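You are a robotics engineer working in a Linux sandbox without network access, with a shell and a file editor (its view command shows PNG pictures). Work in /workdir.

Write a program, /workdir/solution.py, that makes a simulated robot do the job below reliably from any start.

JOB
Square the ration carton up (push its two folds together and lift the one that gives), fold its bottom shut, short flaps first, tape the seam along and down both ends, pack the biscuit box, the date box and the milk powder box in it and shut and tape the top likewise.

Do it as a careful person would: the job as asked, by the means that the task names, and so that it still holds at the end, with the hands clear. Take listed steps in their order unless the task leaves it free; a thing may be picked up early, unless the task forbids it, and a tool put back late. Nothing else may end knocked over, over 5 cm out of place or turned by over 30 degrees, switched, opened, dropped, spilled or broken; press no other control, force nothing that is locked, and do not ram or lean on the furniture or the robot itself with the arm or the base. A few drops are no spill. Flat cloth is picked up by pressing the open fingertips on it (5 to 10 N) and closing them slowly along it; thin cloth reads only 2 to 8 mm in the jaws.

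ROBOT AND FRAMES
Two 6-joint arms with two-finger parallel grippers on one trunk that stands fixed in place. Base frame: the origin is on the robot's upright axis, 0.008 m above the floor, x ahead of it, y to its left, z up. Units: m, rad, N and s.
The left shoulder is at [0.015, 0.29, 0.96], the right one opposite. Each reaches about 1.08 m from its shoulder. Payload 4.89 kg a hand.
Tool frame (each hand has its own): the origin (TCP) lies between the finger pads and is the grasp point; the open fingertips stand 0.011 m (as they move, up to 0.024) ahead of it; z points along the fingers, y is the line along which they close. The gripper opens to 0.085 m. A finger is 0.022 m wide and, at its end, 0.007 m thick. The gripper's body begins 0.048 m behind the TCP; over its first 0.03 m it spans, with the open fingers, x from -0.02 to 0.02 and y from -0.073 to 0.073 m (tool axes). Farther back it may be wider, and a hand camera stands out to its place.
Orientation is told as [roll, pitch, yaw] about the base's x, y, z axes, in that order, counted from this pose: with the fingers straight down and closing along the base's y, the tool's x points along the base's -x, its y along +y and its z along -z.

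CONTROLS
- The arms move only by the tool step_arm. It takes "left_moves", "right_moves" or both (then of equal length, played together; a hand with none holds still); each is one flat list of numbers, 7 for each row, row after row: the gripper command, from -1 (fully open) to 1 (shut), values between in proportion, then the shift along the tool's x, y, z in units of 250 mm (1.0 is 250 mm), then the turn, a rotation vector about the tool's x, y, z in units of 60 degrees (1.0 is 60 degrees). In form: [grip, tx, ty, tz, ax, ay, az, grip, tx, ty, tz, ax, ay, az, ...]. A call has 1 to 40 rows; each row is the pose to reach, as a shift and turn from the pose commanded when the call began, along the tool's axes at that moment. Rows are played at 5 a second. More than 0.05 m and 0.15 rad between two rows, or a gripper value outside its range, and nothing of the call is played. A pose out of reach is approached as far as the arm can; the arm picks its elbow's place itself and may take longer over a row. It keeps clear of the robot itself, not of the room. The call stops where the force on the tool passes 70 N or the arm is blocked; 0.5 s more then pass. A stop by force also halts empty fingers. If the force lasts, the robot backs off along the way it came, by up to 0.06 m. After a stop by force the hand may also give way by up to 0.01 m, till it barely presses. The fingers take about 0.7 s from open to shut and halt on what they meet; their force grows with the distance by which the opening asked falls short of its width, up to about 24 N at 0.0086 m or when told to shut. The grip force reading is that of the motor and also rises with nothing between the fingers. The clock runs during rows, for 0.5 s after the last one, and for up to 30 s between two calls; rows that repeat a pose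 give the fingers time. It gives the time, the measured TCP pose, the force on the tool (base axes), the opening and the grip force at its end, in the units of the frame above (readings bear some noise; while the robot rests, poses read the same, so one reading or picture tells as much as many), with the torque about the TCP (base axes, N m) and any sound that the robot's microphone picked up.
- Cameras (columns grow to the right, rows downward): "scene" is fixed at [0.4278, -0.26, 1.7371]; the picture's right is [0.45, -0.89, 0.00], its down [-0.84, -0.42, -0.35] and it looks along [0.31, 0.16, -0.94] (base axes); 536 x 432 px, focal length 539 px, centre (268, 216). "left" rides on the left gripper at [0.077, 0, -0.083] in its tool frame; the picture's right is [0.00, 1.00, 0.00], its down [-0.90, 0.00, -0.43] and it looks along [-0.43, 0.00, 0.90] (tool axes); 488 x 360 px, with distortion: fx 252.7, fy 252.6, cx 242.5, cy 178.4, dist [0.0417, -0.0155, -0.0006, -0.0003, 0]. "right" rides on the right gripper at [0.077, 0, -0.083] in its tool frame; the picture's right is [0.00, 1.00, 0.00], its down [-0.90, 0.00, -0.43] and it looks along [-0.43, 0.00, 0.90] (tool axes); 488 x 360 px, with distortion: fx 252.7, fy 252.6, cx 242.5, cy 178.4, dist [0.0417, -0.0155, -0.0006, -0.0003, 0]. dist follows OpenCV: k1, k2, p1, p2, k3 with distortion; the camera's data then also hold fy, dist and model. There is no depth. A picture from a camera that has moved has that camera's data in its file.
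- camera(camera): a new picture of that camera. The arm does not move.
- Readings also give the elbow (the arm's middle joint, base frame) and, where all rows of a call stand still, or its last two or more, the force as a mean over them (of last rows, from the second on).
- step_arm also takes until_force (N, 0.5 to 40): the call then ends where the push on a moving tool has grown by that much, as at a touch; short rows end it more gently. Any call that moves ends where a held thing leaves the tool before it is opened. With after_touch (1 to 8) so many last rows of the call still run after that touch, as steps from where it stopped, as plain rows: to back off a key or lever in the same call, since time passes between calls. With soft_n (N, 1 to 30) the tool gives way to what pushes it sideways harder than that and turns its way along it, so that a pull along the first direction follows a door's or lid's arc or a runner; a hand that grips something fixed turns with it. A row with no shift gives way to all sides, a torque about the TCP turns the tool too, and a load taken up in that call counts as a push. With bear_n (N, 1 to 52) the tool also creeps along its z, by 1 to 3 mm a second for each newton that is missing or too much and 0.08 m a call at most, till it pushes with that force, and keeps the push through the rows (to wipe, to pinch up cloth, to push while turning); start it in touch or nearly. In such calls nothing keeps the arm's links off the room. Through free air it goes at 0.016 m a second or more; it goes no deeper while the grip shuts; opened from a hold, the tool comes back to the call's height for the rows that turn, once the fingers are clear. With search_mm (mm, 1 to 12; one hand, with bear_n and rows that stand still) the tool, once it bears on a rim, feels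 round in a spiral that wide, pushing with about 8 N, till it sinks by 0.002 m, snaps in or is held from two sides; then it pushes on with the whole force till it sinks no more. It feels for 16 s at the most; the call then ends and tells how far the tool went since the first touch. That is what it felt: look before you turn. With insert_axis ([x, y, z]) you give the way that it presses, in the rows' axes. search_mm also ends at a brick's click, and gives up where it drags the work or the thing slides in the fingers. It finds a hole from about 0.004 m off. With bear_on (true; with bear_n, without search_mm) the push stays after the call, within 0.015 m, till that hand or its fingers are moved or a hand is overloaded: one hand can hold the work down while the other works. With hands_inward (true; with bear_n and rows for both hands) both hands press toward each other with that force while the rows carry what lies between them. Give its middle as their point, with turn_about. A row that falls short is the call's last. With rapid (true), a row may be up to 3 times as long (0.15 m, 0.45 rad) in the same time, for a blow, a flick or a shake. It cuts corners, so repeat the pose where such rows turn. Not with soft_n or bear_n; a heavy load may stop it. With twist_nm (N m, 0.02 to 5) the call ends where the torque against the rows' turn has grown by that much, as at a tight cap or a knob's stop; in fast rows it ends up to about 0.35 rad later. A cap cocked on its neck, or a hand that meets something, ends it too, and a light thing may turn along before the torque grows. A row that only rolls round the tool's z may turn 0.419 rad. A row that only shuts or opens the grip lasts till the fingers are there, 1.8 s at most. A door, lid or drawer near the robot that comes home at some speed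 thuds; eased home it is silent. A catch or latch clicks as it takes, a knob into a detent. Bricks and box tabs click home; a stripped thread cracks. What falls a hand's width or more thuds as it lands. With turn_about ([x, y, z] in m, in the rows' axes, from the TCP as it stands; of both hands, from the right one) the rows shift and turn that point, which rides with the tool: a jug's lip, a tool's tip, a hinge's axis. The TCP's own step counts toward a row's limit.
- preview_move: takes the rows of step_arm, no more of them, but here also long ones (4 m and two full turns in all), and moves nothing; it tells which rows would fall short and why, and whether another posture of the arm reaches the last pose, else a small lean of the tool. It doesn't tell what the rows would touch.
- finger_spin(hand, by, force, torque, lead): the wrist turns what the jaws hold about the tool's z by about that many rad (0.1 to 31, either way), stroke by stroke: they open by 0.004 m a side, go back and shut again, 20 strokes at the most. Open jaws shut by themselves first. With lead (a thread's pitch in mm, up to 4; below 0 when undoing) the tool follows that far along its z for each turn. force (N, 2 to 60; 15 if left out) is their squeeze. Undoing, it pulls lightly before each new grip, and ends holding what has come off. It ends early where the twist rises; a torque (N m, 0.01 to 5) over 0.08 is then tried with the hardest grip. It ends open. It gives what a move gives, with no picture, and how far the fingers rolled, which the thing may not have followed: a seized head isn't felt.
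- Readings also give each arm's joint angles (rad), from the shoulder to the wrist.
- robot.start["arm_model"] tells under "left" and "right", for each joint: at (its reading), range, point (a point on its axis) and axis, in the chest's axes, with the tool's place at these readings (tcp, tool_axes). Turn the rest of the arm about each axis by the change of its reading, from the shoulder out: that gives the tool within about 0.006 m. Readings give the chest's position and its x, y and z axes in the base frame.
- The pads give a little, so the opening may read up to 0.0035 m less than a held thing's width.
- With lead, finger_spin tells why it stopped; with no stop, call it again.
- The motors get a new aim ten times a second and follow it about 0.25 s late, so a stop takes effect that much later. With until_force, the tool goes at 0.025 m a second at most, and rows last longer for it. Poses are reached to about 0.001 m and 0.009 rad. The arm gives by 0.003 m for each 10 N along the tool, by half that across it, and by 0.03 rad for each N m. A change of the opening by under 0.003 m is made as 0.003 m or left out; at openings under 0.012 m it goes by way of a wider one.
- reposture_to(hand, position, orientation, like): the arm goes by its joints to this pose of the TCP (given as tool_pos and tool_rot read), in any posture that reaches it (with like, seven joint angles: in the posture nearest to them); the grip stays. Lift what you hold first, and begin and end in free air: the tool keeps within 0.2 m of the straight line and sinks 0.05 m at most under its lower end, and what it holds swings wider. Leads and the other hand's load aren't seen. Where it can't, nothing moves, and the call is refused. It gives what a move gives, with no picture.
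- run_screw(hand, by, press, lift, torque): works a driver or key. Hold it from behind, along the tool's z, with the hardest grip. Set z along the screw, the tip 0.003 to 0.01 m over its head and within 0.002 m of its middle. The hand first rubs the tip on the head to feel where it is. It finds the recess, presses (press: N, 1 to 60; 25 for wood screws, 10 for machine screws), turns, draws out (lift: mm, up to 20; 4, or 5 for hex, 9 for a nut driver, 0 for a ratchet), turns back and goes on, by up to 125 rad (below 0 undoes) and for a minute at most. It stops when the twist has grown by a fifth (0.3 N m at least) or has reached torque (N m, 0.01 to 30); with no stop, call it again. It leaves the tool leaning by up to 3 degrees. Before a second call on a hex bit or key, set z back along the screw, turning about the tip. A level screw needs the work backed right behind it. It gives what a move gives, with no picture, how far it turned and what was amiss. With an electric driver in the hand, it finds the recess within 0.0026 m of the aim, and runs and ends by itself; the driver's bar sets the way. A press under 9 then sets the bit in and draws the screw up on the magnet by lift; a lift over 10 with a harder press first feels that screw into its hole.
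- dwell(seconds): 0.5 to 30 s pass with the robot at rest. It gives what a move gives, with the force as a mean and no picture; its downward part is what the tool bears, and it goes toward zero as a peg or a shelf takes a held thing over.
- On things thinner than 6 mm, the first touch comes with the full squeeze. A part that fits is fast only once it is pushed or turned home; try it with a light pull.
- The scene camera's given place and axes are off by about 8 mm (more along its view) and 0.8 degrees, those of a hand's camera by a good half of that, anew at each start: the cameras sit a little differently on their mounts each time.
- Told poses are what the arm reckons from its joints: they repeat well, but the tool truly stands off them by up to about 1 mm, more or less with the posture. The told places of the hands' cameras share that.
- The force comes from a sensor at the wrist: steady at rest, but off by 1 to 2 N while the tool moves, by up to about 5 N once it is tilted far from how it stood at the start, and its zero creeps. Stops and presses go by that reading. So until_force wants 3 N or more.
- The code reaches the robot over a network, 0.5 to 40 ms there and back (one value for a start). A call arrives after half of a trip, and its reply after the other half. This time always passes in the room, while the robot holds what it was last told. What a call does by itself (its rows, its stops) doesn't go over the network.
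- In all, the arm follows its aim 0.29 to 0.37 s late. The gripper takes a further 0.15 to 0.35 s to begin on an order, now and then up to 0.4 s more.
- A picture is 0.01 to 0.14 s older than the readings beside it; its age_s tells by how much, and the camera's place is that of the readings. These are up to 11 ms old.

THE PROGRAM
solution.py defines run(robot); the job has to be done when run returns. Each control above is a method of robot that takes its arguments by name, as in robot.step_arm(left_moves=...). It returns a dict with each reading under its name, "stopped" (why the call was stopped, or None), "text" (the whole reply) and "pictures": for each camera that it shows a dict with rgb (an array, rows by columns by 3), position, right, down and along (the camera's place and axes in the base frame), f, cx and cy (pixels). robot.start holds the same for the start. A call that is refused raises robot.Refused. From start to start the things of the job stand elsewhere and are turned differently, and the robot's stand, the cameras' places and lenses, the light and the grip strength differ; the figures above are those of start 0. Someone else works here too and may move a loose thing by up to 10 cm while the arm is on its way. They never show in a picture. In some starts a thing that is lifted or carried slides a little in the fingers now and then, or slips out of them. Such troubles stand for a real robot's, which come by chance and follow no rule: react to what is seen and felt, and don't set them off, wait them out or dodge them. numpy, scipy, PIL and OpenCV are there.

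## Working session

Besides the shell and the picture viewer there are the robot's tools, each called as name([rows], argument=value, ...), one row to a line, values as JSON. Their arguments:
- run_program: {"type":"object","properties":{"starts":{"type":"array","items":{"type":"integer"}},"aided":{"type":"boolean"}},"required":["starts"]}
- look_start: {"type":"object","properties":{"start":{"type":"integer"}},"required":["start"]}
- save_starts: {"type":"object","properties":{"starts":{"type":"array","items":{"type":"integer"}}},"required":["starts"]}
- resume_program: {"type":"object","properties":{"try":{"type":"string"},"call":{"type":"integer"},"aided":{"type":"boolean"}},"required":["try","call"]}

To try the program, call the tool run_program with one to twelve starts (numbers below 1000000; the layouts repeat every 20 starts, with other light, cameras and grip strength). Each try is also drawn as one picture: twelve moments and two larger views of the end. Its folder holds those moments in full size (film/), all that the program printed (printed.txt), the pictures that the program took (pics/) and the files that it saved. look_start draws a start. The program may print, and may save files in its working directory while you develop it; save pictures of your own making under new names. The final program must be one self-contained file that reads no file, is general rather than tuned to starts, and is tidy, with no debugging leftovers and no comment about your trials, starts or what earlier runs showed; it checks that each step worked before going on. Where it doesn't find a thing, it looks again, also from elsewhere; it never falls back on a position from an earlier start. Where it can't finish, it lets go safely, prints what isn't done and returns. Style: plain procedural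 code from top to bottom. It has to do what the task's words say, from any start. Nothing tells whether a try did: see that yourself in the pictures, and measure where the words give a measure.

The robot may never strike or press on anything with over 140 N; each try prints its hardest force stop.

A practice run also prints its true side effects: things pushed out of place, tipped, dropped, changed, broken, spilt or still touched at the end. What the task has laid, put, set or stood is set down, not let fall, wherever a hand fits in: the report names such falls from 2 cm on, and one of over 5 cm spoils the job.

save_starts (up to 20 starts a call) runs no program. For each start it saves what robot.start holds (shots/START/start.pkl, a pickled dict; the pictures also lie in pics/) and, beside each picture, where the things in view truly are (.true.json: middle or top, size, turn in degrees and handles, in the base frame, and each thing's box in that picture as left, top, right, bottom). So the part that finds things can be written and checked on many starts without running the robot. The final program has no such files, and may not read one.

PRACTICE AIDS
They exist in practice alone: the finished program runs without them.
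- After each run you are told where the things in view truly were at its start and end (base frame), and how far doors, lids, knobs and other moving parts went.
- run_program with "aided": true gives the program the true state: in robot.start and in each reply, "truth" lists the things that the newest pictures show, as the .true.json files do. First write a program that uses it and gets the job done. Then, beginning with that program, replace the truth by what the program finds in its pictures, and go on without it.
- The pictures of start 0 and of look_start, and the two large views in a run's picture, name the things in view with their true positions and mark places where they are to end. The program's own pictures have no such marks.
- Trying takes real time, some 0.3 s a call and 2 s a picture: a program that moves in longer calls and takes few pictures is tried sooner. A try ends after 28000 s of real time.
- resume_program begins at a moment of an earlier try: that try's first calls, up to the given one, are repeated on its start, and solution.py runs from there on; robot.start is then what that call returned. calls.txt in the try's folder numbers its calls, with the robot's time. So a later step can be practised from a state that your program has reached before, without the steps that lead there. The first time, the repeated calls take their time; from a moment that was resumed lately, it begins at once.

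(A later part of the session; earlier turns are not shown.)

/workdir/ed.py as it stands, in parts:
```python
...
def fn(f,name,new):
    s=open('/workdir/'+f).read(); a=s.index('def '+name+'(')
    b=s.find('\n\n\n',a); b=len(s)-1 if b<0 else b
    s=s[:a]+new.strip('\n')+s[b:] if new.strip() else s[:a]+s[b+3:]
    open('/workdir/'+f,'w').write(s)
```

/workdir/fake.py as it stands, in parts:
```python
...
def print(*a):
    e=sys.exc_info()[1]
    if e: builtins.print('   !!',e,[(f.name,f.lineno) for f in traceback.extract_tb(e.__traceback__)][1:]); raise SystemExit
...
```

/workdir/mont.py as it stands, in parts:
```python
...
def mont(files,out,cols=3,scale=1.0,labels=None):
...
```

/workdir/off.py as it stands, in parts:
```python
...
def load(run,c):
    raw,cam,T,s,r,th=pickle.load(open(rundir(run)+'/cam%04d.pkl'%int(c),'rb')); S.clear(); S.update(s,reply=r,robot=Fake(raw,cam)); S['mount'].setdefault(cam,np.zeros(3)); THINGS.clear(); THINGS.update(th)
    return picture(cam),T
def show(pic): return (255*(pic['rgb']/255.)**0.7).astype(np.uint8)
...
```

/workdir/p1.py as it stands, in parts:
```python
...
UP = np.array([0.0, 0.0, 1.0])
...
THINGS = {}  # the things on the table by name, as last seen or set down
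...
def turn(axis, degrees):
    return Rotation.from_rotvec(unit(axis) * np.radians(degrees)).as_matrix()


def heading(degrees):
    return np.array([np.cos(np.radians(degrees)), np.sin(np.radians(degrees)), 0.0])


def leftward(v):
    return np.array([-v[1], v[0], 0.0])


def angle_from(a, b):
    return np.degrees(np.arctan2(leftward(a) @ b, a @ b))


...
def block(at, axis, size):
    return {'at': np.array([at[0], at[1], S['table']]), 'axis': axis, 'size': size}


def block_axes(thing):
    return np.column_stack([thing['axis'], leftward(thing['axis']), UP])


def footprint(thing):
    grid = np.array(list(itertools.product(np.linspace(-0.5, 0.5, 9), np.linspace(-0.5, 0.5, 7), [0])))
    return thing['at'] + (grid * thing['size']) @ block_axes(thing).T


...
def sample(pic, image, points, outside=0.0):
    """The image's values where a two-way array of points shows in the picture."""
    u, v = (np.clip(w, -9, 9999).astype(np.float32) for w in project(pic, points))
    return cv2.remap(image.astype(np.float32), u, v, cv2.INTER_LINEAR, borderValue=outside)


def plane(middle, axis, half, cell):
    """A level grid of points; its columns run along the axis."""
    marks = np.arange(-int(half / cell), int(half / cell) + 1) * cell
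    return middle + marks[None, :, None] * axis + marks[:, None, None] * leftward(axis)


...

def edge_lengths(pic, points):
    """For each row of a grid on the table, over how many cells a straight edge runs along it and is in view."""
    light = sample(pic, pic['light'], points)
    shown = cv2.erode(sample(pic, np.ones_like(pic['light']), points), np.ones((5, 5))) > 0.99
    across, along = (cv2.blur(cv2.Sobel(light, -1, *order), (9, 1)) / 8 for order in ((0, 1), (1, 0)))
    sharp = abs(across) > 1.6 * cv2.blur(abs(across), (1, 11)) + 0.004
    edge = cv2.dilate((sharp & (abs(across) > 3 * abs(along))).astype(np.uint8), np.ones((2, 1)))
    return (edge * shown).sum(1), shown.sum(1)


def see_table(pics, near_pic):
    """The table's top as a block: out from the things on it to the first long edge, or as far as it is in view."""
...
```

run_program(starts=[38,44,46,55,84,93,66,41,82,60,63,65], aided=true)

```text
start 38: the program ran to its end; ended at 34 s after 20 calls; force stops 0; side effects: none; picture: runs/082_start38/film.png
truly, at the start (base frame, m): ration carton middle [0.474, -0.043, 0.746], turned -90.0 degrees; biscuit box middle [0.426, 0.159, 0.763], turned -143.0 degrees; ration carton inside top [0.43, -0.043, 0.833], turned -90.0 degrees; date box middle [0.552, 0.279, 0.761], turned -138.0 degrees; milk powder box middle [0.695, 0.204, 0.765], turned 22.0 degrees; ration carton back top flap middle [0.569, -0.213, 0.756], turned to 0.0 degrees (shut 90.0, open 0.0); ration carton front top flap middle [0.568, -0.043, 0.746], turned to 0.0 degrees (shut 90.0, open 0.0); ration carton left top flap middle [0.564, -0.008, 0.753], turned to 0.0 degrees (shut 90.0, open 0.0); ration carton back wall middle [0.475, -0.213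, 0.756], turned to 178.0 degrees (shut 90.0, open 0.0); ration carton left wall middle [0.474, -0.008, 0.753], turned to 2.0 degrees (shut 90.0, open 0.0); ration carton right top flap middle [0.565, -0.248, 0.749], turned to -0.0 degrees (shut 90.0, open 0.0); ration carton right wall middle [0.475, -0.248, 0.749], turned to 2.0 degrees (shut 90.0, open 0.0); ration carton back bottom flap middle [0.381, -0.213, 0.756], turned to 0.0 degrees (shut 90.0, open 0.0); ration carton front bottom flap middle [0.381, -0.043, 0.746], turned to 0.0 degrees (shut 90.0, open 0.0); ration carton left bottom flap middle [0.384, -0.008, 0.753], turned to 0.0 degrees (shut 90.0, open 0.0); ration carton right bottom flap middle [0.385, -0.248, 0.749], turned to -0.0 degrees (shut 90.0, open 0.0)
truly, at the end (base frame, m): biscuit box middle [0.426, 0.159, 0.763], turned -143.0 degrees; ration carton inside top [0.43, -0.043, 0.833], turned -90.0 degrees; date box middle [0.552, 0.279, 0.761], turned -138.0 degrees; milk powder box middle [0.695, 0.204, 0.765], turned 22.0 degrees; red tape gun middle [0.505, -0.484, 0.774], turned 10.0 degrees
truly, parts that move: ration carton back top flap turns from 90 (shut) to 0 (open) degrees: 0 at the start, 0 to 0 on the way, 0 at the end; ration carton front top flap turns from 90 (shut) to 0 (open) degrees: 0 at the start, 0 to 0 on the way, 0 at the end; ration carton left top flap turns from 90 (shut) to 0 (open) degrees: 0 at the start, 0 to 0 on the way, 0 at the end; ration carton back wall turns from 90 (shut) to 0 (open) degrees: 178 at the start, 178 to 178 on the way, 178 at the end; ration carton left wall turns from 90 (shut) to 0 (open) degrees: 2 at the start, 2 to 2 on the way, 2 at the end; ration carton right top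 flap turns from 90 (shut) to 0 (open) degrees: -0 at the start, -0 to -0 on the way, -0 at the end; ration carton right wall turns from 90 (shut) to 0 (open) degrees: 2 at the start, 2 to 2 on the way, 2 at the end; ration carton back bottom flap turns from 90 (shut) to 0 (open) degrees: 0 at the start, 0 to 0 on the way, 0 at the end
The carton is packed and taped.

start 44: the program ran to its end; ended at 35 s after 20 calls; force stops 0; side effects: none; picture: runs/082_start44/film.png
truly, at the start (base frame, m): biscuit box middle [0.472, 0.186, 0.764], turned 33.0 degrees; ration carton inside top [0.299, -0.043, 0.834], turned -84.0 degrees; date box middle [0.519, 0.054, 0.762], turned -174.0 degrees; milk powder box middle [0.625, 0.173, 0.766], turned -28.0 degrees; ration carton back top flap middle [0.454, -0.199, 0.758], turned to 0.0 degrees (shut 90.0, open 0.0); ration carton right top flap middle [0.453, -0.234, 0.751], turned to -0.0 degrees (shut 90.0, open 0.0); leaflet middle [0.779, -0.187, 0.879], turned -86.0 degrees; ration carton front top flap middle [0.437, -0.03, 0.748], turned to 0.0 degrees (shut 90.0, open 0.0); ration carton left top flap middle [0.43, 0.005, 0.755], turned to 0.0 degrees (shut 90.0, open 0.0); ration carton back wall middle [0.36, -0.208, 0.758], turned to 178.0 degrees (shut 90.0, open 0.0); ration carton right wall middle [0.364, -0.243, 0.751], turned to 2.0 degrees (shut 90.0, open 0.0); ration carton left wall middle [0.34, -0.004, 0.755], turned to 2.0 degrees (shut 90.0, open 0.0); ration carton back bottom flap middle [0.267, -0.217, 0.758], turned to 0.0 degrees (shut 90.0, open 0.0); ration carton right bottom flap middle [0.274, -0.252, 0.751], turned to -0.0 degrees (shut 90.0, open 0.0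); ration carton front bottom flap middle [0.25, -0.048, 0.748], turned to 0.0 degrees (shut 90.0, open 0.0); ration carton left bottom flap middle [0.251, -0.013, 0.755], turned to 0.0 degrees (shut 90.0, open 0.0)
truly, at the end (base frame, m): biscuit box middle [0.472, 0.186, 0.764], turned 33.0 degrees; ration carton inside top [0.299, -0.043, 0.834], turned -84.0 degrees; date box middle [0.519, 0.054, 0.762], turned -174.0 degrees; milk powder box middle [0.625, 0.173, 0.766], turned -28.0 degrees; red tape gun middle [0.472, -0.533, 0.775], turned 16.0 degrees
truly, parts that move: ration carton back top flap turns from 90 (shut) to 0 (open) degrees: 0 at the start, 0 to 0 on the way, 0 at the end; ration carton right top flap turns from 90 (shut) to 0 (open) degrees: -0 at the start, -0 to -0 on the way, -0 at the end; ration carton front top flap turns from 90 (shut) to 0 (open) degrees: 0 at the start, 0 to 0 on the way, 0 at the end; ration carton left top flap turns from 90 (shut) to 0 (open) degrees: 0 at the start, 0 to 0 on the way, 0 at the end; ration carton back wall turns from 90 (shut) to 0 (open) degrees: 178 at the start, 178 to 178 on the way, 178 at the end; ration carton right wall turns from 90 (shut) to 0 (open) degrees: 2 at the start, 2 to 2 on the way, 2 at the end; ration carton left wall turns from 90 (shut) to 0 (open) degrees: 2 at the start, 2 to 2 on the way, 2 at the end; ration carton back bottom flap turns from 90 (shut) to 0 (open) degrees: 0 at the start, 0 to 0 on the way, 0 at the end
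The carton is packed and taped.

start 46: the program ran to its end; ended at 34 s after 20 calls; force stops 0; side effects: none; picture: runs/082_start46/film.png
truly, at the start (base frame, m): ration carton middle [0.678, -0.129, 0.745], turned -39.0 degrees; biscuit box middle [0.425, 0.061, 0.762], turned -43.0 degrees; ration carton inside top [0.65, -0.164, 0.832], turned -39.0 degrees; date box middle [0.554, 0.058, 0.76], turned -105.0 degrees; milk powder box middle [0.636, 0.209, 0.764], turned -16.0 degrees; ration carton back bottom flap middle [0.751, -0.309, 0.755], turned to 0.0 degrees (shut 90.0, open 0.0); ration carton front bottom flap middle [0.619, -0.202, 0.745], turned to 0.0 degrees (shut 90.0, open 0.0); ration carton left bottom flap middle [0.594, -0.177, 0.752], turned to 0.0 degrees (shut 90.0, open 0.0); ration carton right bottom flap middle [0.781, -0.328, 0.748], turned to -0.0 degrees (shut 90.0, open 0.0); ration carton back wall middle [0.81, -0.236, 0.755], turned to 178.0 degrees (shut 90.0, open 0.0); ration carton left wall middle [0.651, -0.107, 0.752], turned to 2.0 degrees (shut 90.0, open 0.0); ration carton back top flap middle [0.869, -0.163, 0.755], turned to 0.0 degrees (shut 90.0, open 0.0); ration carton front top flap middle [0.738, -0.056, 0.745], turned to 0.0 degrees (shut 90.0, open 0.0); ration carton left top flap middle [0.708, -0.037, 0.752], turned to 0.0 degrees (shut 90.0, open 0.0); red tape gun middle [0.902, -0.424, 0.773], turned 54.0 degrees; leaflet middle [0.971, 0.088, 0.876], turned -58.0 degrees
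truly, at the end (base frame, m): ration carton middle [0.678, -0.129, 0.745], turned -39.0 degrees; biscuit box middle [0.425, 0.061, 0.762], turned -43.0 degrees; ration carton inside top [0.65, -0.164, 0.832], turned -39.0 degrees; date box middle [0.554, 0.058, 0.76], turned -105.0 degrees; milk powder box middle [0.636, 0.209, 0.764], turned -16.0 degrees
truly, parts that move: ration carton back bottom flap turns from 90 (shut) to 0 (open) degrees: 0 at the start, 0 to 0 on the way, 0 at the end; ration carton front bottom flap turns from 90 (shut) to 0 (open) degrees: 0 at the start, 0 to 0 on the way, 0 at the end; ration carton left bottom flap turns from 90 (shut) to 0 (open) degrees: 0 at the start, 0 to 0 on the way, 0 at the end; ration carton right bottom flap turns from 90 (shut) to 0 (open) degrees: -0 at the start, -0 to -0 on the way, -0 at the end; ration carton back wall turns from 90 (shut) to 0 (open) degrees: 178 at the start, 178 to 178 on the way, 178 at the end; ration carton left wall turns from 90 (shut) to 0 (open) degrees: 2 at the start, 2 to 2 on the way, 2 at the end; ration carton back top flap turns from 90 (shut) to 0 (open) degrees: 0 at the start, 0 to 0 on the way, 0 at the end; ration carton front top flap turns from 90 (shut) to 0 (open) degrees: 0 at the start, 0 to 0 on the way, 0 at the end
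The carton is packed and taped.

start 55: the program ran to its end; ended at 33 s after 20 calls; force stops 0; side effects: none; picture: runs/082_start55/film.png
truly, at the start (base frame, m): ration carton middle [0.506, -0.181, 0.745], turned -88.0 degrees; biscuit box middle [0.526, 0.068, 0.761], turned 23.0 degrees; ration carton inside top [0.461, -0.182, 0.832], turned -88.0 degrees; date box middle [0.464, 0.219, 0.759], turned -50.0 degrees; milk powder box middle [0.666, 0.105, 0.763], turned 178.0 degrees; ration carton back wall middle [0.512, -0.351, 0.755], turned to 178.0 degrees (shut 90.0, open 0.0); ration carton back top flap middle [0.605, -0.347, 0.755], turned to 0.0 degrees (shut 90.0, open 0.0); ration carton right wall middle [0.513, -0.386, 0.748], turned to 2.0 degrees (shut 90.0, open 0.0); ration carton right top flap middle [0.603, -0.382, 0.748], turned to -0.0 degrees (shut 90.0, open 0.0); ration carton back bottom flap middle [0.418, -0.354, 0.755], turned to 0.0 degrees (shut 90.0, open 0.0); ration carton right bottom flap middle [0.423, -0.389, 0.748], turned to -0.0 degrees (shut 90.0, open 0.0); ration carton front top flap middle [0.599, -0.177, 0.745], turned to 0.0 degrees (shut 90.0, open 0.0); ration carton left wall middle [0.504, -0.146, 0.752], turned to 2.0 degrees (shut 90.0, open 0.0); ration carton left top flap middle [0.594, -0.142, 0.752], turned to 0.0 degrees (shut 90.0, open 0.0); ration carton front bottom flap middle [0.412, -0.184, 0.745], turned to 0.0 degrees (shut 90.0, open 0.0); ration carton left bottom flap middle [0.414, -0.149, 0.752], turned to 0.0 degrees (shut 90.0, open 0.0)
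truly, at the end (base frame, m): biscuit box middle [0.526, 0.068, 0.761], turned 23.0 degrees; ration carton inside top [0.461, -0.182, 0.832], turned -88.0 degrees; date box middle [0.464, 0.219, 0.759], turned -50.0 degrees; milk powder box middle [0.666, 0.105, 0.763], turned 178.0 degrees
truly, parts that move: ration carton back wall turns from 90 (shut) to 0 (open) degrees: 178 at the start, 178 to 178 on the way, 178 at the end; ration carton back top flap turns from 90 (shut) to 0 (open) degrees: 0 at the start, 0 to 0 on the way, 0 at the end; ration carton right wall turns from 90 (shut) to 0 (open) degrees: 2 at the start, 2 to 2 on the way, 2 at the end; ration carton right top flap turns from 90 (shut) to 0 (open) degrees: -0 at the start, -0 to -0 on the way, -0 at the end; ration carton back bottom flap turns from 90 (shut) to 0 (open) degrees: 0 at the start, 0 to 0 on the way, 0 at the end; ration carton right bottom flap turns from 90 (shut) to 0 (open) degrees: -0 at the start, -0 to -0 on the way, -0 at the end; ration carton front top flap turns from 90 (shut) to 0 (open) degrees: 0 at the start, 0 to 0 on the way, 0 at the end; ration carton left wall turns from 90 (shut) to 0 (open) degrees: 2 at the start, 2 to 2 on the way, 2 at the end
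The carton is packed and taped.

start 84: the program ran to its end; ended at 34 s after 20 calls; force stops 0; side effects: none; picture: runs/082_start84/film.png
truly, at the start (base frame, m): biscuit box middle [0.472, 0.186, 0.766], turned 33.0 degrees; ration carton inside top [0.299, -0.043, 0.837], turned -84.0 degrees; date box middle [0.519, 0.054, 0.764], turned -174.0 degrees; milk powder box middle [0.625, 0.173, 0.768], turned -28.0 degrees; leaflet middle [0.779, -0.187, 0.881], turned -86.0 degrees; ration carton back top flap middle [0.454, -0.199, 0.76], turned to 0.0 degrees (shut 90.0, open 0.0); ration carton right top flap middle [0.453, -0.234, 0.753], turned to -0.0 degrees (shut 90.0, open 0.0); ration carton back wall middle [0.36, -0.208, 0.76], turned to 178.0 degrees (shut 90.0, open 0.0); ration carton front top flap middle [0.437, -0.03, 0.75], turned to 0.0 degrees (shut 90.0, open 0.0); ration carton right wall middle [0.364, -0.243, 0.753], turned to 2.0 degrees (shut 90.0, open 0.0); ration carton left top flap middle [0.43, 0.005, 0.757], turned to 0.0 degrees (shut 90.0, open 0.0); ration carton left wall middle [0.34, -0.004, 0.757], turned to 2.0 degrees (shut 90.0, open 0.0); ration carton back bottom flap middle [0.267, -0.217, 0.76], turned to 0.0 degrees (shut 90.0, open 0.0); ration carton right bottom flap middle [0.274, -0.252, 0.753], turned to -0.0 degrees (shut 90.0, open 0.0); red tape gun middle [0.472, -0.533, 0.777], turned 16.0 degrees
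truly, at the end (base frame, m): biscuit box middle [0.472, 0.186, 0.766], turned 33.0 degrees; ration carton inside top [0.299, -0.043, 0.837], turned -84.0 degrees; date box middle [0.519, 0.054, 0.764], turned -174.0 degrees; milk powder box middle [0.625, 0.173, 0.768], turned -28.0 degrees; red tape gun middle [0.472, -0.533, 0.777], turned 16.0 degrees
truly, parts that move: ration carton back top flap turns from 90 (shut) to 0 (open) degrees: 0 at the start, 0 to 0 on the way, 0 at the end; ration carton right top flap turns from 90 (shut) to 0 (open) degrees: -0 at the start, -0 to -0 on the way, -0 at the end; ration carton back wall turns from 90 (shut) to 0 (open) degrees: 178 at the start, 178 to 178 on the way, 178 at the end; ration carton front top flap turns from 90 (shut) to 0 (open) degrees: 0 at the start, 0 to 0 on the way, 0 at the end; ration carton right wall turns from 90 (shut) to 0 (open) degrees: 2 at the start, 2 to 2 on the way, 2 at the end; ration carton left top flap turns from 90 (shut) to 0 (open) degrees: 0 at the start, 0 to 0 on the way, 0 at the end; ration carton left wall turns from 90 (shut) to 0 (open) degrees: 2 at the start, 2 to 2 on the way, 2 at the end; ration carton back bottom flap turns from 90 (shut) to 0 (open) degrees: 0 at the start, 0 to 0 on the way, 0 at the end
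The carton is packed and taped.

start 93: the program ran to its end; ended at 33 s after 20 calls; force stops 0; side effects: none; picture: runs/082_start93/film.png
truly, at the start (base frame, m): ration carton middle [0.42, -0.162, 0.749], turned -102.0 degrees; biscuit box middle [0.428, 0.172, 0.765], turned -135.0 degrees; ration carton inside top [0.376, -0.152, 0.835], turned -102.0 degrees; date box middle [0.458, 0.03, 0.763], turned 146.0 degrees; milk powder box middle [0.609, 0.2, 0.767], turned 28.0 degrees; leaflet middle [0.72, -0.188, 0.88], turned -85.0 degrees; ration carton back top flap middle [0.476, -0.348, 0.758], turned to 0.0 degrees (shut 90.0, open 0.0); ration carton left top flap middle [0.515, -0.146, 0.756], turned to 0.0 degrees (shut 90.0, open 0.0); ration carton left wall middle [0.427, -0.127, 0.756], turned to 2.0 degrees (shut 90.0, open 0.0); ration carton front top flap middle [0.512, -0.182, 0.749], turned to 0.0 degrees (shut 90.0, open 0.0); ration carton back wall middle [0.384, -0.328, 0.758], turned to 178.0 degrees (shut 90.0, open 0.0); ration carton left bottom flap middle [0.34, -0.109, 0.756], turned to 0.0 degrees (shut 90.0, open 0.0); red tape gun middle [0.41, -0.661, 0.776], turned 21.0 degrees; ration carton front bottom flap middle [0.328, -0.142, 0.749], turned to 0.0 degrees (shut 90.0, open 0.0)
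truly, at the end (base frame, m): biscuit box middle [0.428, 0.172, 0.765], turned -135.0 degrees; ration carton inside top [0.376, -0.152, 0.835], turned -102.0 degrees; date box middle [0.458, 0.03, 0.763], turned 146.0 degrees; milk powder box middle [0.609, 0.2, 0.767], turned 28.0 degrees; red tape gun middle [0.41, -0.661, 0.776], turned 21.0 degrees
truly, parts that move: ration carton back top flap turns from 90 (shut) to 0 (open) degrees: 0 at the start, 0 to 0 on the way, 0 at the end; ration carton left top flap turns from 90 (shut) to 0 (open) degrees: 0 at the start, 0 to 0 on the way, 0 at the end; ration carton left wall turns from 90 (shut) to 0 (open) degrees: 2 at the start, 2 to 2 on the way, 2 at the end; ration carton front top flap turns from 90 (shut) to 0 (open) degrees: 0 at the start, 0 to 0 on the way, 0 at the end; ration carton back wall turns from 90 (shut) to 0 (open) degrees: 178 at the start, 178 to 178 on the way, 178 at the end; ration carton left bottom flap turns from 90 (shut) to 0 (open) degrees: 0 at the start, 0 to 0 on the way, 0 at the end; ration carton front bottom flap turns from 90 (shut) to 0 (open) degrees: 0 at the start, 0 to 0 on the way, 0 at the end
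The carton is packed and taped.

start 66: the program ran to its end; ended at 34 s after 20 calls; force stops 0; side effects: none; picture: runs/082_start66/film.png
truly, at the start (base frame, m): ration carton middle [0.706, -0.137, 0.736], turned -84.0 degrees; biscuit box middle [0.662, 0.176, 0.752], turned -88.0 degrees; ration carton inside top [0.662, -0.141, 0.822], turned -84.0 degrees; date box middle [0.751, 0.083, 0.75], turned -150.0 degrees; milk powder box middle [0.916, 0.132, 0.754], turned -61.0 degrees; ration carton back wall middle [0.724, -0.306, 0.745], turned to 178.0 degrees (shut 90.0, open 0.0); ration carton back bottom flap middle [0.63, -0.315, 0.745], turned to 0.0 degrees (shut 90.0, open 0.0); ration carton back top flap middle [0.817, -0.296, 0.745], turned to 0.0 degrees (shut 90.0, open 0.0); red tape gun middle [0.656, -0.504, 0.763], turned 9.0 degrees; ration carton front bottom flap middle [0.613, -0.146, 0.736], turned to 0.0 degrees (shut 90.0, open 0.0); ration carton left wall middle [0.703, -0.102, 0.743], turned to 2.0 degrees (shut 90.0, open 0.0); ration carton front top flap middle [0.8, -0.127, 0.736], turned to 0.0 degrees (shut 90.0, open 0.0); ration carton left bottom flap middle [0.613, -0.111, 0.743], turned to 0.0 degrees (shut 90.0, open 0.0); ration carton left top flap middle [0.792, -0.093, 0.743], turned to 0.0 degrees (shut 90.0, open 0.0); leaflet middle [1.066, -0.19, 0.867], turned -103.0 degrees
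truly, at the end (base frame, m): biscuit box middle [0.662, 0.176, 0.752], turned -88.0 degrees; ration carton inside top [0.662, -0.141, 0.822], turned -84.0 degrees; date box middle [0.751, 0.083, 0.75], turned -150.0 degrees; milk powder box middle [0.916, 0.132, 0.754], turned -61.0 degrees
truly, parts that move: ration carton back wall turns from 90 (shut) to 0 (open) degrees: 178 at the start, 178 to 178 on the way, 178 at the end; ration carton back bottom flap turns from 90 (shut) to 0 (open) degrees: 0 at the start, 0 to 0 on the way, 0 at the end; ration carton back top flap turns from 90 (shut) to 0 (open) degrees: 0 at the start, 0 to 0 on the way, 0 at the end; ration carton front bottom flap turns from 90 (shut) to 0 (open) degrees: 0 at the start, 0 to 0 on the way, 0 at the end; ration carton left wall turns from 90 (shut) to 0 (open) degrees: 2 at the start, 2 to 2 on the way, 2 at the end; ration carton front top flap turns from 90 (shut) to 0 (open) degrees: 0 at the start, 0 to 0 on the way, 0 at the end; ration carton left bottom flap turns from 90 (shut) to 0 (open) degrees: 0 at the start, 0 to 0 on the way, 0 at the end; ration carton left top flap turns from 90 (shut) to 0 (open) degrees: 0 at the start, 0 to 0 on the way, 0 at the end
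The carton is packed and taped.

start 41: the program ran to its end; ended at 34 s after 20 calls; force stops 0; side effects: none; picture: runs/082_start41/film.png
truly, at the start (base frame, m): ration carton middle [0.427, -0.284, 0.749], turned -101.0 degrees; biscuit box middle [0.395, 0.052, 0.765], turned -140.0 degrees; ration carton inside top [0.383, -0.276, 0.835], turned -101.0 degrees; date box middle [0.401, -0.076, 0.763], turned -157.0 degrees; milk powder box middle [0.624, -0.037, 0.767], turned 108.0 degrees; ration carton back top flap middle [0.487, -0.469, 0.758], turned to 0.0 degrees (shut 90.0, open 0.0); ration carton back wall middle [0.395, -0.451, 0.758], turned to 178.0 degrees (shut 90.0, open 0.0); red tape gun middle [0.372, -0.723, 0.776], turned -1.0 degrees; ration carton left top flap middle [0.522, -0.267, 0.755], turned to 0.0 degrees (shut 90.0, open 0.0); ration carton left wall middle [0.434, -0.25, 0.755], turned to 2.0 degrees (shut 90.0, open 0.0); leaflet middle [0.797, -0.443, 0.879], turned -101.0 degrees; ration carton back bottom flap middle [0.303, -0.433, 0.758], turned to 0.0 degrees (shut 90.0, open 0.0); ration carton front top flap middle [0.519, -0.302, 0.749], turned to 0.0 degrees (shut 90.0, open 0.0); ration carton left bottom flap middle [0.345, -0.233, 0.755], turned to 0.0 degrees (shut 90.0, open 0.0); ration carton front bottom flap middle [0.335, -0.267, 0.749], turned to 0.0 degrees (shut 90.0, open 0.0)
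truly, at the end (base frame, m): ration carton middle [0.427, -0.284, 0.749], turned -101.0 degrees; biscuit box middle [0.395, 0.052, 0.765], turned -140.0 degrees; ration carton inside top [0.383, -0.276, 0.835], turned -101.0 degrees; date box middle [0.401, -0.076, 0.763], turned -157.0 degrees; milk powder box middle [0.624, -0.037, 0.767], turned 108.0 degrees
truly, parts that move: ration carton back top flap turns from 90 (shut) to 0 (open) degrees: 0 at the start, 0 to 0 on the way, 0 at the end; ration carton back wall turns from 90 (shut) to 0 (open) degrees: 178 at the start, 178 to 178 on the way, 178 at the end; ration carton left top flap turns from 90 (shut) to 0 (open) degrees: 0 at the start, 0 to 0 on the way, 0 at the end; ration carton left wall turns from 90 (shut) to 0 (open) degrees: 2 at the start, 2 to 2 on the way, 2 at the end; ration carton back bottom flap turns from 90 (shut) to 0 (open) degrees: 0 at the start, 0 to 0 on the way, 0 at the end; ration carton front top flap turns from 90 (shut) to 0 (open) degrees: 0 at the start, 0 to 0 on the way, 0 at the end; ration carton left bottom flap turns from 90 (shut) to 0 (open) degrees: 0 at the start, 0 to 0 on the way, 0 at the end; ration carton front bottom flap turns from 90 (shut) to 0 (open) degrees: 0 at the start, 0 to 0 on the way, 0 at the end
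The carton is packed and taped.

start 82: the program ran to its end; ended at 34 s after 20 calls; force stops 0; side effects: none; picture: runs/082_start82/film.png
truly, at the start (base frame, m): ration carton middle [0.658, -0.137, 0.735], turned -69.0 degrees; biscuit box middle [0.456, 0.019, 0.751], turned 163.0 degrees; ration carton inside top [0.616, -0.153, 0.822], turned -69.0 degrees; date box middle [0.533, 0.101, 0.749], turned -44.0 degrees; milk powder box middle [0.654, 0.161, 0.753], turned 170.0 degrees; ration carton back wall middle [0.72, -0.295, 0.745], turned to 178.0 degrees (shut 90.0, open 0.0); ration carton back bottom flap middle [0.632, -0.329, 0.745], turned to 0.0 degrees (shut 90.0, open 0.0); ration carton back top flap middle [0.807, -0.261, 0.745], turned to 0.0 degrees (shut 90.0, open 0.0); ration carton front bottom flap middle [0.571, -0.171, 0.735], turned to 0.0 degrees (shut 90.0, open 0.0); ration carton left wall middle [0.645, -0.104, 0.742], turned to 2.0 degrees (shut 90.0, open 0.0); ration carton left bottom flap middle [0.561, -0.137, 0.742], turned to 0.0 degrees (shut 90.0, open 0.0); ration carton front top flap middle [0.745, -0.103, 0.735], turned to 0.0 degrees (shut 90.0, open 0.0); red tape gun middle [0.924, -0.401, 0.762], turned 30.0 degrees; ration carton left top flap middle [0.729, -0.071, 0.742], turned to 0.0 degrees (shut 90.0, open 0.0)
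truly, at the end (base frame, m): ration carton middle [0.658, -0.137, 0.735], turned -69.0 degrees; biscuit box middle [0.456, 0.019, 0.751], turned 163.0 degrees; ration carton inside top [0.616, -0.153, 0.822], turned -69.0 degrees; date box middle [0.533, 0.101, 0.749], turned -44.0 degrees; milk powder box middle [0.654, 0.161, 0.753], turned 170.0 degrees
truly, parts that move: ration carton back wall turns from 90 (shut) to 0 (open) degrees: 178 at the start, 178 to 178 on the way, 178 at the end; ration carton back bottom flap turns from 90 (shut) to 0 (open) degrees: 0 at the start, 0 to 0 on the way, 0 at the end; ration carton back top flap turns from 90 (shut) to 0 (open) degrees: 0 at the start, 0 to 0 on the way, 0 at the end; ration carton front bottom flap turns from 90 (shut) to 0 (open) degrees: 0 at the start, 0 to 0 on the way, 0 at the end; ration carton left wall turns from 90 (shut) to 0 (open) degrees: 2 at the start, 2 to 2 on the way, 2 at the end; ration carton left bottom flap turns from 90 (shut) to 0 (open) degrees: 0 at the start, 0 to 0 on the way, 0 at the end; ration carton front top flap turns from 90 (shut) to 0 (open) degrees: 0 at the start, 0 to 0 on the way, 0 at the end; ration carton left top flap turns from 90 (shut) to 0 (open) degrees: 0 at the start, 0 to 0 on the way, 0 at the end
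The carton is packed and taped.

start 60: the program ran to its end; ended at 33 s after 20 calls; force stops 0; side effects: none; picture: runs/082_start60/film.png
truly, at the start (base frame, m): ration carton middle [0.697, -0.189, 0.739], turned -49.0 degrees; biscuit box middle [0.494, 0.052, 0.755], turned -106.0 degrees; ration carton inside top [0.663, -0.219, 0.826], turned -49.0 degrees; date box middle [0.733, 0.071, 0.753], turned -52.0 degrees; milk powder box middle [0.613, 0.162, 0.757], turned -49.0 degrees; ration carton front bottom flap middle [0.626, -0.251, 0.739], turned to 0.0 degrees (shut 90.0, open 0.0); ration carton left bottom flap middle [0.606, -0.222, 0.746], turned to 0.0 degrees (shut 90.0, open 0.0); ration carton back bottom flap middle [0.738, -0.379, 0.749], turned to 0.0 degrees (shut 90.0, open 0.0); ration carton left wall middle [0.673, -0.163, 0.746], turned to 2.0 degrees (shut 90.0, open 0.0); ration carton back wall middle [0.808, -0.317, 0.749], turned to 178.0 degrees (shut 90.0, open 0.0); ration carton left top flap middle [0.741, -0.104, 0.746], turned to 0.0 degrees (shut 90.0, open 0.0)
truly, at the end (base frame, m): ration carton middle [0.697, -0.189, 0.739], turned -49.0 degrees; biscuit box middle [0.494, 0.052, 0.755], turned -106.0 degrees; ration carton inside top [0.663, -0.219, 0.826], turned -49.0 degrees; date box middle [0.733, 0.071, 0.753], turned -52.0 degrees; milk powder box middle [0.613, 0.162, 0.757], turned -49.0 degrees
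truly, parts that move: ration carton front bottom flap turns from 90 (shut) to 0 (open) degrees: 0 at the start, 0 to 0 on the way, 0 at the end; ration carton left bottom flap turns from 90 (shut) to 0 (open) degrees: 0 at the start, 0 to 0 on the way, 0 at the end; ration carton back bottom flap turns from 90 (shut) to 0 (open) degrees: 0 at the start, 0 to 0 on the way, 0 at the end; ration carton left wall turns from 90 (shut) to 0 (open) degrees: 2 at the start, 2 to 2 on the way, 2 at the end; ration carton back wall turns from 90 (shut) to 0 (open) degrees: 178 at the start, 178 to 178 on the way, 178 at the end; ration carton left top flap turns from 90 (shut) to 0 (open) degrees: 0 at the start, 0 to 0 on the way, 0 at the end
The carton is packed and taped.

start 63: the program ran to its end; ended at 33 s after 20 calls; force stops 0; side effects: none; picture: runs/082_start63/film.png
truly, at the start (base frame, m): ration carton middle [0.533, -0.178, 0.734], turned -82.0 degrees; biscuit box middle [0.33, 0.141, 0.75], turned 74.0 degrees; ration carton inside top [0.488, -0.184, 0.821], turned -82.0 degrees; date box middle [0.465, 0.098, 0.748], turned 60.0 degrees; milk powder box middle [0.633, 0.176, 0.752], turned -163.0 degrees; ration carton back top flap middle [0.65, -0.332, 0.744], turned to 0.0 degrees (shut 90.0, open 0.0); red tape gun middle [0.635, -0.539, 0.761], turned 13.0 degrees; ration carton back wall middle [0.558, -0.346, 0.744], turned to 178.0 degrees (shut 90.0, open 0.0); ration carton back bottom flap middle [0.465, -0.36, 0.744], turned to 0.0 degrees (shut 90.0, open 0.0); ration carton front top flap middle [0.625, -0.164, 0.734], turned to 0.0 degrees (shut 90.0, open 0.0); leaflet middle [0.853, -0.134, 0.865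], turned -77.0 degrees; ration carton left top flap middle [0.616, -0.13, 0.741], turned to 0.0 degrees (shut 90.0, open 0.0); ration carton left wall middle [0.527, -0.143, 0.741], turned to 2.0 degrees (shut 90.0, open 0.0); ration carton front bottom flap middle [0.44, -0.192, 0.734], turned to 0.0 degrees (shut 90.0, open 0.0); ration carton left bottom flap middle [0.438, -0.156, 0.741], turned to 0.0 degrees (shut 90.0, open 0.0)
truly, at the end (base frame, m): ration carton middle [0.533, -0.178, 0.734], turned -82.0 degrees; biscuit box middle [0.33, 0.141, 0.75], turned 74.0 degrees; ration carton inside top [0.488, -0.184, 0.821], turned -82.0 degrees; date box middle [0.465, 0.098, 0.748], turned 60.0 degrees; milk powder box middle [0.633, 0.176, 0.752], turned -163.0 degrees
truly, parts that move: ration carton back top flap turns from 90 (shut) to 0 (open) degrees: 0 at the start, 0 to 0 on the way, 0 at the end; ration carton back wall turns from 90 (shut) to 0 (open) degrees: 178 at the start, 178 to 178 on the way, 178 at the end; ration carton back bottom flap turns from 90 (shut) to 0 (open) degrees: 0 at the start, 0 to 0 on the way, 0 at the end; ration carton front top flap turns from 90 (shut) to 0 (open) degrees: 0 at the start, 0 to 0 on the way, 0 at the end; ration carton left top flap turns from 90 (shut) to 0 (open) degrees: 0 at the start, 0 to 0 on the way, 0 at the end; ration carton left wall turns from 90 (shut) to 0 (open) degrees: 2 at the start, 2 to 2 on the way, 2 at the end; ration carton front bottom flap turns from 90 (shut) to 0 (open) degrees: 0 at the start, 0 to 0 on the way, 0 at the end; ration carton left bottom flap turns from 90 (shut) to 0 (open) degrees: 0 at the start, 0 to 0 on the way, 0 at the end
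The carton is packed and taped.

start 65: the program ran to its end; ended at 32 s after 20 calls; force stops 0; side effects: none; picture: runs/082_start65/film.png
truly, at the start (base frame, m): biscuit box middle [0.435, 0.238, 0.76], turned -172.0 degrees; ration carton inside top [0.435, -0.119, 0.831], turned -88.0 degrees; date box middle [0.376, 0.088, 0.758], turned 76.0 degrees; milk powder box middle [0.591, 0.187, 0.762], turned 45.0 degrees; ration carton back wall middle [0.487, -0.287, 0.754], turned to 178.0 degrees (shut 90.0, open 0.0); ration carton back top flap middle [0.581, -0.283, 0.754], turned to 0.0 degrees (shut 90.0, open 0.0); ration carton front top flap middle [0.573, -0.113, 0.744], turned to 0.0 degrees (shut 90.0, open 0.0); ration carton left wall middle [0.478, -0.082, 0.751], turned to 2.0 degrees (shut 90.0, open 0.0); ration carton left top flap middle [0.568, -0.079, 0.751], turned to 0.0 degrees (shut 90.0, open 0.0); ration carton back bottom flap middle [0.393, -0.291, 0.754], turned to 0.0 degrees (shut 90.0, open 0.0); ration carton front bottom flap middle [0.386, -0.121, 0.744], turned to 0.0 degrees (shut 90.0, open 0.0); ration carton left bottom flap middle [0.388, -0.086, 0.751], turned to 0.0 degrees (shut 90.0, open 0.0); leaflet middle [0.812, -0.056, 0.875], turned -85.0 degrees; red tape gun middle [0.548, -0.479, 0.771], turned 16.0 degrees
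truly, at the end (base frame, m): biscuit box middle [0.435, 0.238, 0.76], turned -172.0 degrees; ration carton inside top [0.435, -0.119, 0.831], turned -88.0 degrees; date box middle [0.376, 0.088, 0.758], turned 76.0 degrees; milk powder box middle [0.591, 0.187, 0.762], turned 45.0 degrees
truly, parts that move: ration carton back wall turns from 90 (shut) to 0 (open) degrees: 178 at the start, 178 to 178 on the way, 178 at the end; ration carton back top flap turns from 90 (shut) to 0 (open) degrees: 0 at the start, 0 to 0 on the way, 0 at the end; ration carton front top flap turns from 90 (shut) to 0 (open) degrees: 0 at the start, 0 to 0 on the way, 0 at the end; ration carton left wall turns from 90 (shut) to 0 (open) degrees: 2 at the start, 2 to 2 on the way, 2 at the end; ration carton left top flap turns from 90 (shut) to 0 (open) degrees: 0 at the start, 0 to 0 on the way, 0 at the end; ration carton back bottom flap turns from 90 (shut) to 0 (open) degrees: 0 at the start, 0 to 0 on the way, 0 at the end; ration carton front bottom flap turns from 90 (shut) to 0 (open) degrees: 0 at the start, 0 to 0 on the way, 0 at the end; ration carton left bottom flap turns from 90 (shut) to 0 (open) degrees: 0 at the start, 0 to 0 on the way, 0 at the end
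The carton is packed and taped.
```

```bash
cd /workdir && ls runs/082_start93 | head -20 && cat > e.py <<'EOF'
from ed import *
EOF
cat ed.py
cat > t38.py <<'EOF'
from off import *
import sys
def data(d):
    run = '%d.%s' % (int(d[5:8]), d[14:])
    ns = sorted(int(f[-8:-4]) for f in glob.glob(d + '/cam*.pkl'))[:9]
    pics = [load(run, n)[0] for n in ns]
    st = pickle.load(open(d + '/state01.pkl', 'rb')); THINGS.update(st[3])
    return pics, st[2]['table top']
def f(t):
    c = (t['at'] - [0.6, -0.15, 0]) @ block_axes(t); L, W, _ = t['size']
    return '%4.0f L%.2f R%.2f F%.2f B%.2f len %.2f' % (angle_from(heading(0), t['axis']), L / 2 - c[0], L / 2 + c[0], W / 2 - c[1], W / 2 + c[1], L)
G = plane(np.array([0.6, -0.15, 0.74]), heading(-90), 1.0, 0.005)[::-1]
px = lambda Q: np.stack([(0.85 - Q[..., 1]) / 0.005, (1.6 - Q[..., 0]) / 0.005], -1).round().astype(np.int32)
def outline(im, t, col):
    cv2.polylines(im, [px(t['at'] + (np.array([[-.5, -.5, 0], [.5, -.5, 0], [.5, .5, 0], [-.5, .5, 0]]) * t['size']) @ block_axes(t).T)], True, col, 1)
if __name__ == '__main__':
    ims, names = [], []
    for d in sorted(sum((glob.glob('runs/' + a) for a in sys.argv[1:]), [])):
        pics, old = data(d); t0 = time.time(); t = see_table(pics)
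        print(d[14:], f(old), '|', f(t), 'leaflet %.0f' % angle_from(heading(0), THINGS['leaflet']['axis']), 'cpu %.1f' % (time.time() - t0), 'trust', [round(float(x['trust']), 1) for x in THINGS.values()])
        st = np.array([sample(p, show(p), G, (np.nan,) * 3) for p in pics])
        im = np.ascontiguousarray(np.nan_to_num(np.nanmax(np.nan_to_num(st), 0) * 0.4 + 0.6 * np.nanmean(st, 0)).astype(np.uint8))
        outline(im, t, (255, 0, 0)); ims.append(Image.fromarray(im[40:340])); names.append(d[14:])
    mont(ims, 'v/a.png', 4, 1.0, names)
EOF
```

```text
calls.txt
cam0002.pkl
cam0004.pkl
cam0006.pkl
cam0008.pkl
cam0010.pkl
cam0013.pkl
cam0015.pkl
cam0017.pkl
cam0019.pkl
film
film.png
log.txt
pics
printed.txt
solution.py
state00.pkl
state01.pkl
def sub(f,*pairs):
    s=open('/workdir/'+f).read()
    for a,b in zip(pairs[::2],pairs[1::2]):
        assert s.count(a)==1,(s.count(a),a)
        s=s.replace(a,b)
    open('/workdir/'+f,'w').write(s)
def fn(f,name,new):
    s=open('/workdir/'+f).read(); a=s.index('def '+name+'(')
    b=s.find('\n\n\n',a); b=len(s)-1 if b<0 else b
    s=s[:a]+new.strip('\n')+s[b:] if new.strip() else s[:a]+s[b+3:]
    open('/workdir/'+f,'w').write(s)
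```

```bash
cd /workdir && cp p1.py p1.bak5 && cp p2.py p2.bak5 && cp p3.py p3.bak5 && cat > e.py <<'EOF'
from ed import *
fn('p1.py', 'edge_lengths', '''
def edge_shares(pic, points):
    """For each row of a grid on the table, along what share of its part in view a straight edge runs."""
    light = sample(pic, pic['light'], points)
    shown = cv2.erode(light, np.ones((5, 5))) > 2
    across, along = (cv2.blur(cv2.Sobel(light, -1, *order), (9, 1)) / 8 for order in ((0, 1), (1, 0)))
    sharp = abs(across) > 1.6 * cv2.blur(abs(across), (1, 11)) + 0.004
    edge = cv2.dilate((sharp & (abs(across) > 3 * abs(along))).astype(np.uint8), np.ones((2, 1)))
    return (edge * shown).sum(1) / np.maximum(shown.sum(1), 75)
''')
fn('p1.py', 'see_table', '''
def see_table(pics):
    """The table's top as a block: out from the things on it to the first long edge that two pictures agree on."""
    cell, leaflet = 0.004, THINGS['leaflet']
    middle = (THINGS['carton']['at'] + leaflet['at']) / 2
    places = np.array([thing['at'] for thing in THINGS.values()]) - middle

    def edge(out, width, skipped):
        marks = (places @ out).max() + np.arange(skipped, 0.45, cell)
        points = middle + marks[:, None, None] * out + np.arange(-width, width, cell)[None, :, None] * leftward(out)
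        shares = np.array([edge_shares(pic, points) for pic in pics])
        agreed = np.sort(cv2.dilate(shares, np.ones((1, 7))), axis=0)[-2:].prod(0) ** 0.5
        first = (agreed > max(0.25, 0.75 * agreed.max())).argmax()
        EDGE.append(agreed.max())
        return (shares.max(1) ** 2).sum(), marks[first + shares[:, first:first + 8].sum(0).argmax()]

    def edges(right):
        back = leftward(right)
        return np.array([edge(right, 0.3, 0.06), edge(-right, 0.3, 0.06), edge(back, 0.6, 0.02), edge(-back, 0.6, 0.02)]).T

    right = leaflet['axis']
    for angles in (np.arange(-30, 31, 1.5), np.arange(-1.2, 1.3, 0.4)):
        right = max((turn(UP, angle) @ right for angle in angles), key=lambda axis: edges(axis)[0].sum())
    to_right, to_left, to_back, to_front = edges(right)[1]
    print(np.round(EDGE[-4:], 2), end=' ')
    to_back = min(to_back, ((footprint(leaflet) - middle) @ leftward(right)).max())
    centre = middle + right * (to_right - to_left) / 2 + leftward(right) * (to_back - to_front) / 2
    return block(centre, right, (to_right + to_left, to_back + to_front, 1.0))


EDGE = []
''')
EOF
python3 e.py && python3 t38.py '082*'
```

```text
[0.99 0.94 0.53 0.98] 38  -91 L0.65 R0.60 F0.31 B0.37 len 1.26 |  -90 L0.65 R0.60 F0.31 B0.37 len 1.25 leaflet -90 cpu 1.2 trust [3.1, 4.1, 2.2, 2.1, 3.3, 1.8]
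[0.87 0.89 0.71 0.98] 41 -101 L0.37 R0.89 F0.33 B0.36 len 1.26 | -101 L0.38 R0.92 F0.33 B0.35 len 1.29 leaflet -100 cpu 1.2 trust [2.8, 4.0, 1.5, 2.6, 2.5, 4.0]
[0.84 0.92 0.67 0.65] 44  -90 L0.57 R0.69 F0.37 B0.30 len 1.26 |  -91 L0.58 R0.70 F0.38 B0.30 len 1.28 leaflet -85 cpu 1.2 trust [0.8, 3.9, 1.5, 2.1, 3.0, 3.6]
[0.79 0.99 0.71 0.98] 46  -59 L0.54 R0.73 F0.14 B0.54 len 1.27 |  -59 L0.55 R0.73 F0.14 B0.54 len 1.28 leaflet -58 cpu 1.2 trust [5.0, 2.9, 3.6, 2.0, 4.0, 3.3]
[0.84 0.93 0.65 0.98] 55  -80 L0.58 R0.69 F0.27 B0.32 len 1.27 |  -80 L0.58 R0.69 F0.28 B0.32 len 1.28 leaflet -76 cpu 1.2 trust [3.4, 2.9, 4.4, 3.3, 2.6, 4.3]
[0.67 0.94 0.79 0.98] 60  -49 L0.45 R0.80 F0.13 B0.55 len 1.24 |  -49 L0.45 R0.80 F0.09 B0.55 len 1.25 leaflet -48 cpu 1.2 trust [4.8, 2.4, 2.7, 1.8, 3.7, 4.2]
[0.83 0.94 0.73 0.98] 63  -78 L0.55 R0.71 F0.30 B0.35 len 1.26 |  -78 L0.54 R0.71 F0.31 B0.35 len 1.26 leaflet -76 cpu 1.2 trust [3.7, 5.2, 4.1, 1.5, 2.9, 4.1]
[0.75 0.95 0.57 0.97] 65  -85 L0.60 R0.66 F0.34 B0.32 len 1.26 |  -84 L0.59 R0.67 F0.34 B0.32 len 1.26 leaflet -84 cpu 1.2 trust [3.0, 5.1, 3.6, 2.6, 2.9, 3.5]
[0.69 0.86 0.45 0.97] 66 -105 L0.62 R0.64 F0.11 B0.58 len 1.26 | -104 L0.60 R0.64 F0.12 B0.57 len 1.25 leaflet -102 cpu 1.2 trust [4.6, 3.3, 3.8, 2.6, 4.5, 3.4]
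[0.87 0.95 0.76 0.8 ] 82  -56 L0.55 R0.68 F0.12 B0.55 len 1.23 |  -57 L0.57 R0.69 F0.11 B0.55 len 1.26 leaflet -62 cpu 1.2 trust [4.5, 3.7, 2.3, 2.0, 4.5, 4.6]
[0.83 0.92 0.64 0.61] 84  -91 L0.57 R0.69 F0.38 B0.29 len 1.26 |  -91 L0.57 R0.70 F0.37 B0.29 len 1.27 leaflet -86 cpu 1.2 trust [0.8, 4.6, 2.0, 2.0, 3.4, 3.5]
[0.73 0.97 0.64 0.91] 93  -97 L0.50 R0.75 F0.33 B0.26 len 1.24 |  -95 L0.50 R0.75 F0.35 B0.26 len 1.25 leaflet -84 cpu 1.2 trust [2.6, 4.0, 1.6, 1.7, 2.2, 1.9]/workdir/t38.py:22: RuntimeWarning: Mean of empty slice
  im = np.ascontiguousarray(np.nan_to_num(np.nanmax(np.nan_to_num(st), 0) * 0.4 + 0.6 * np.nanmean(st, 0)).astype(np.uint8))
```

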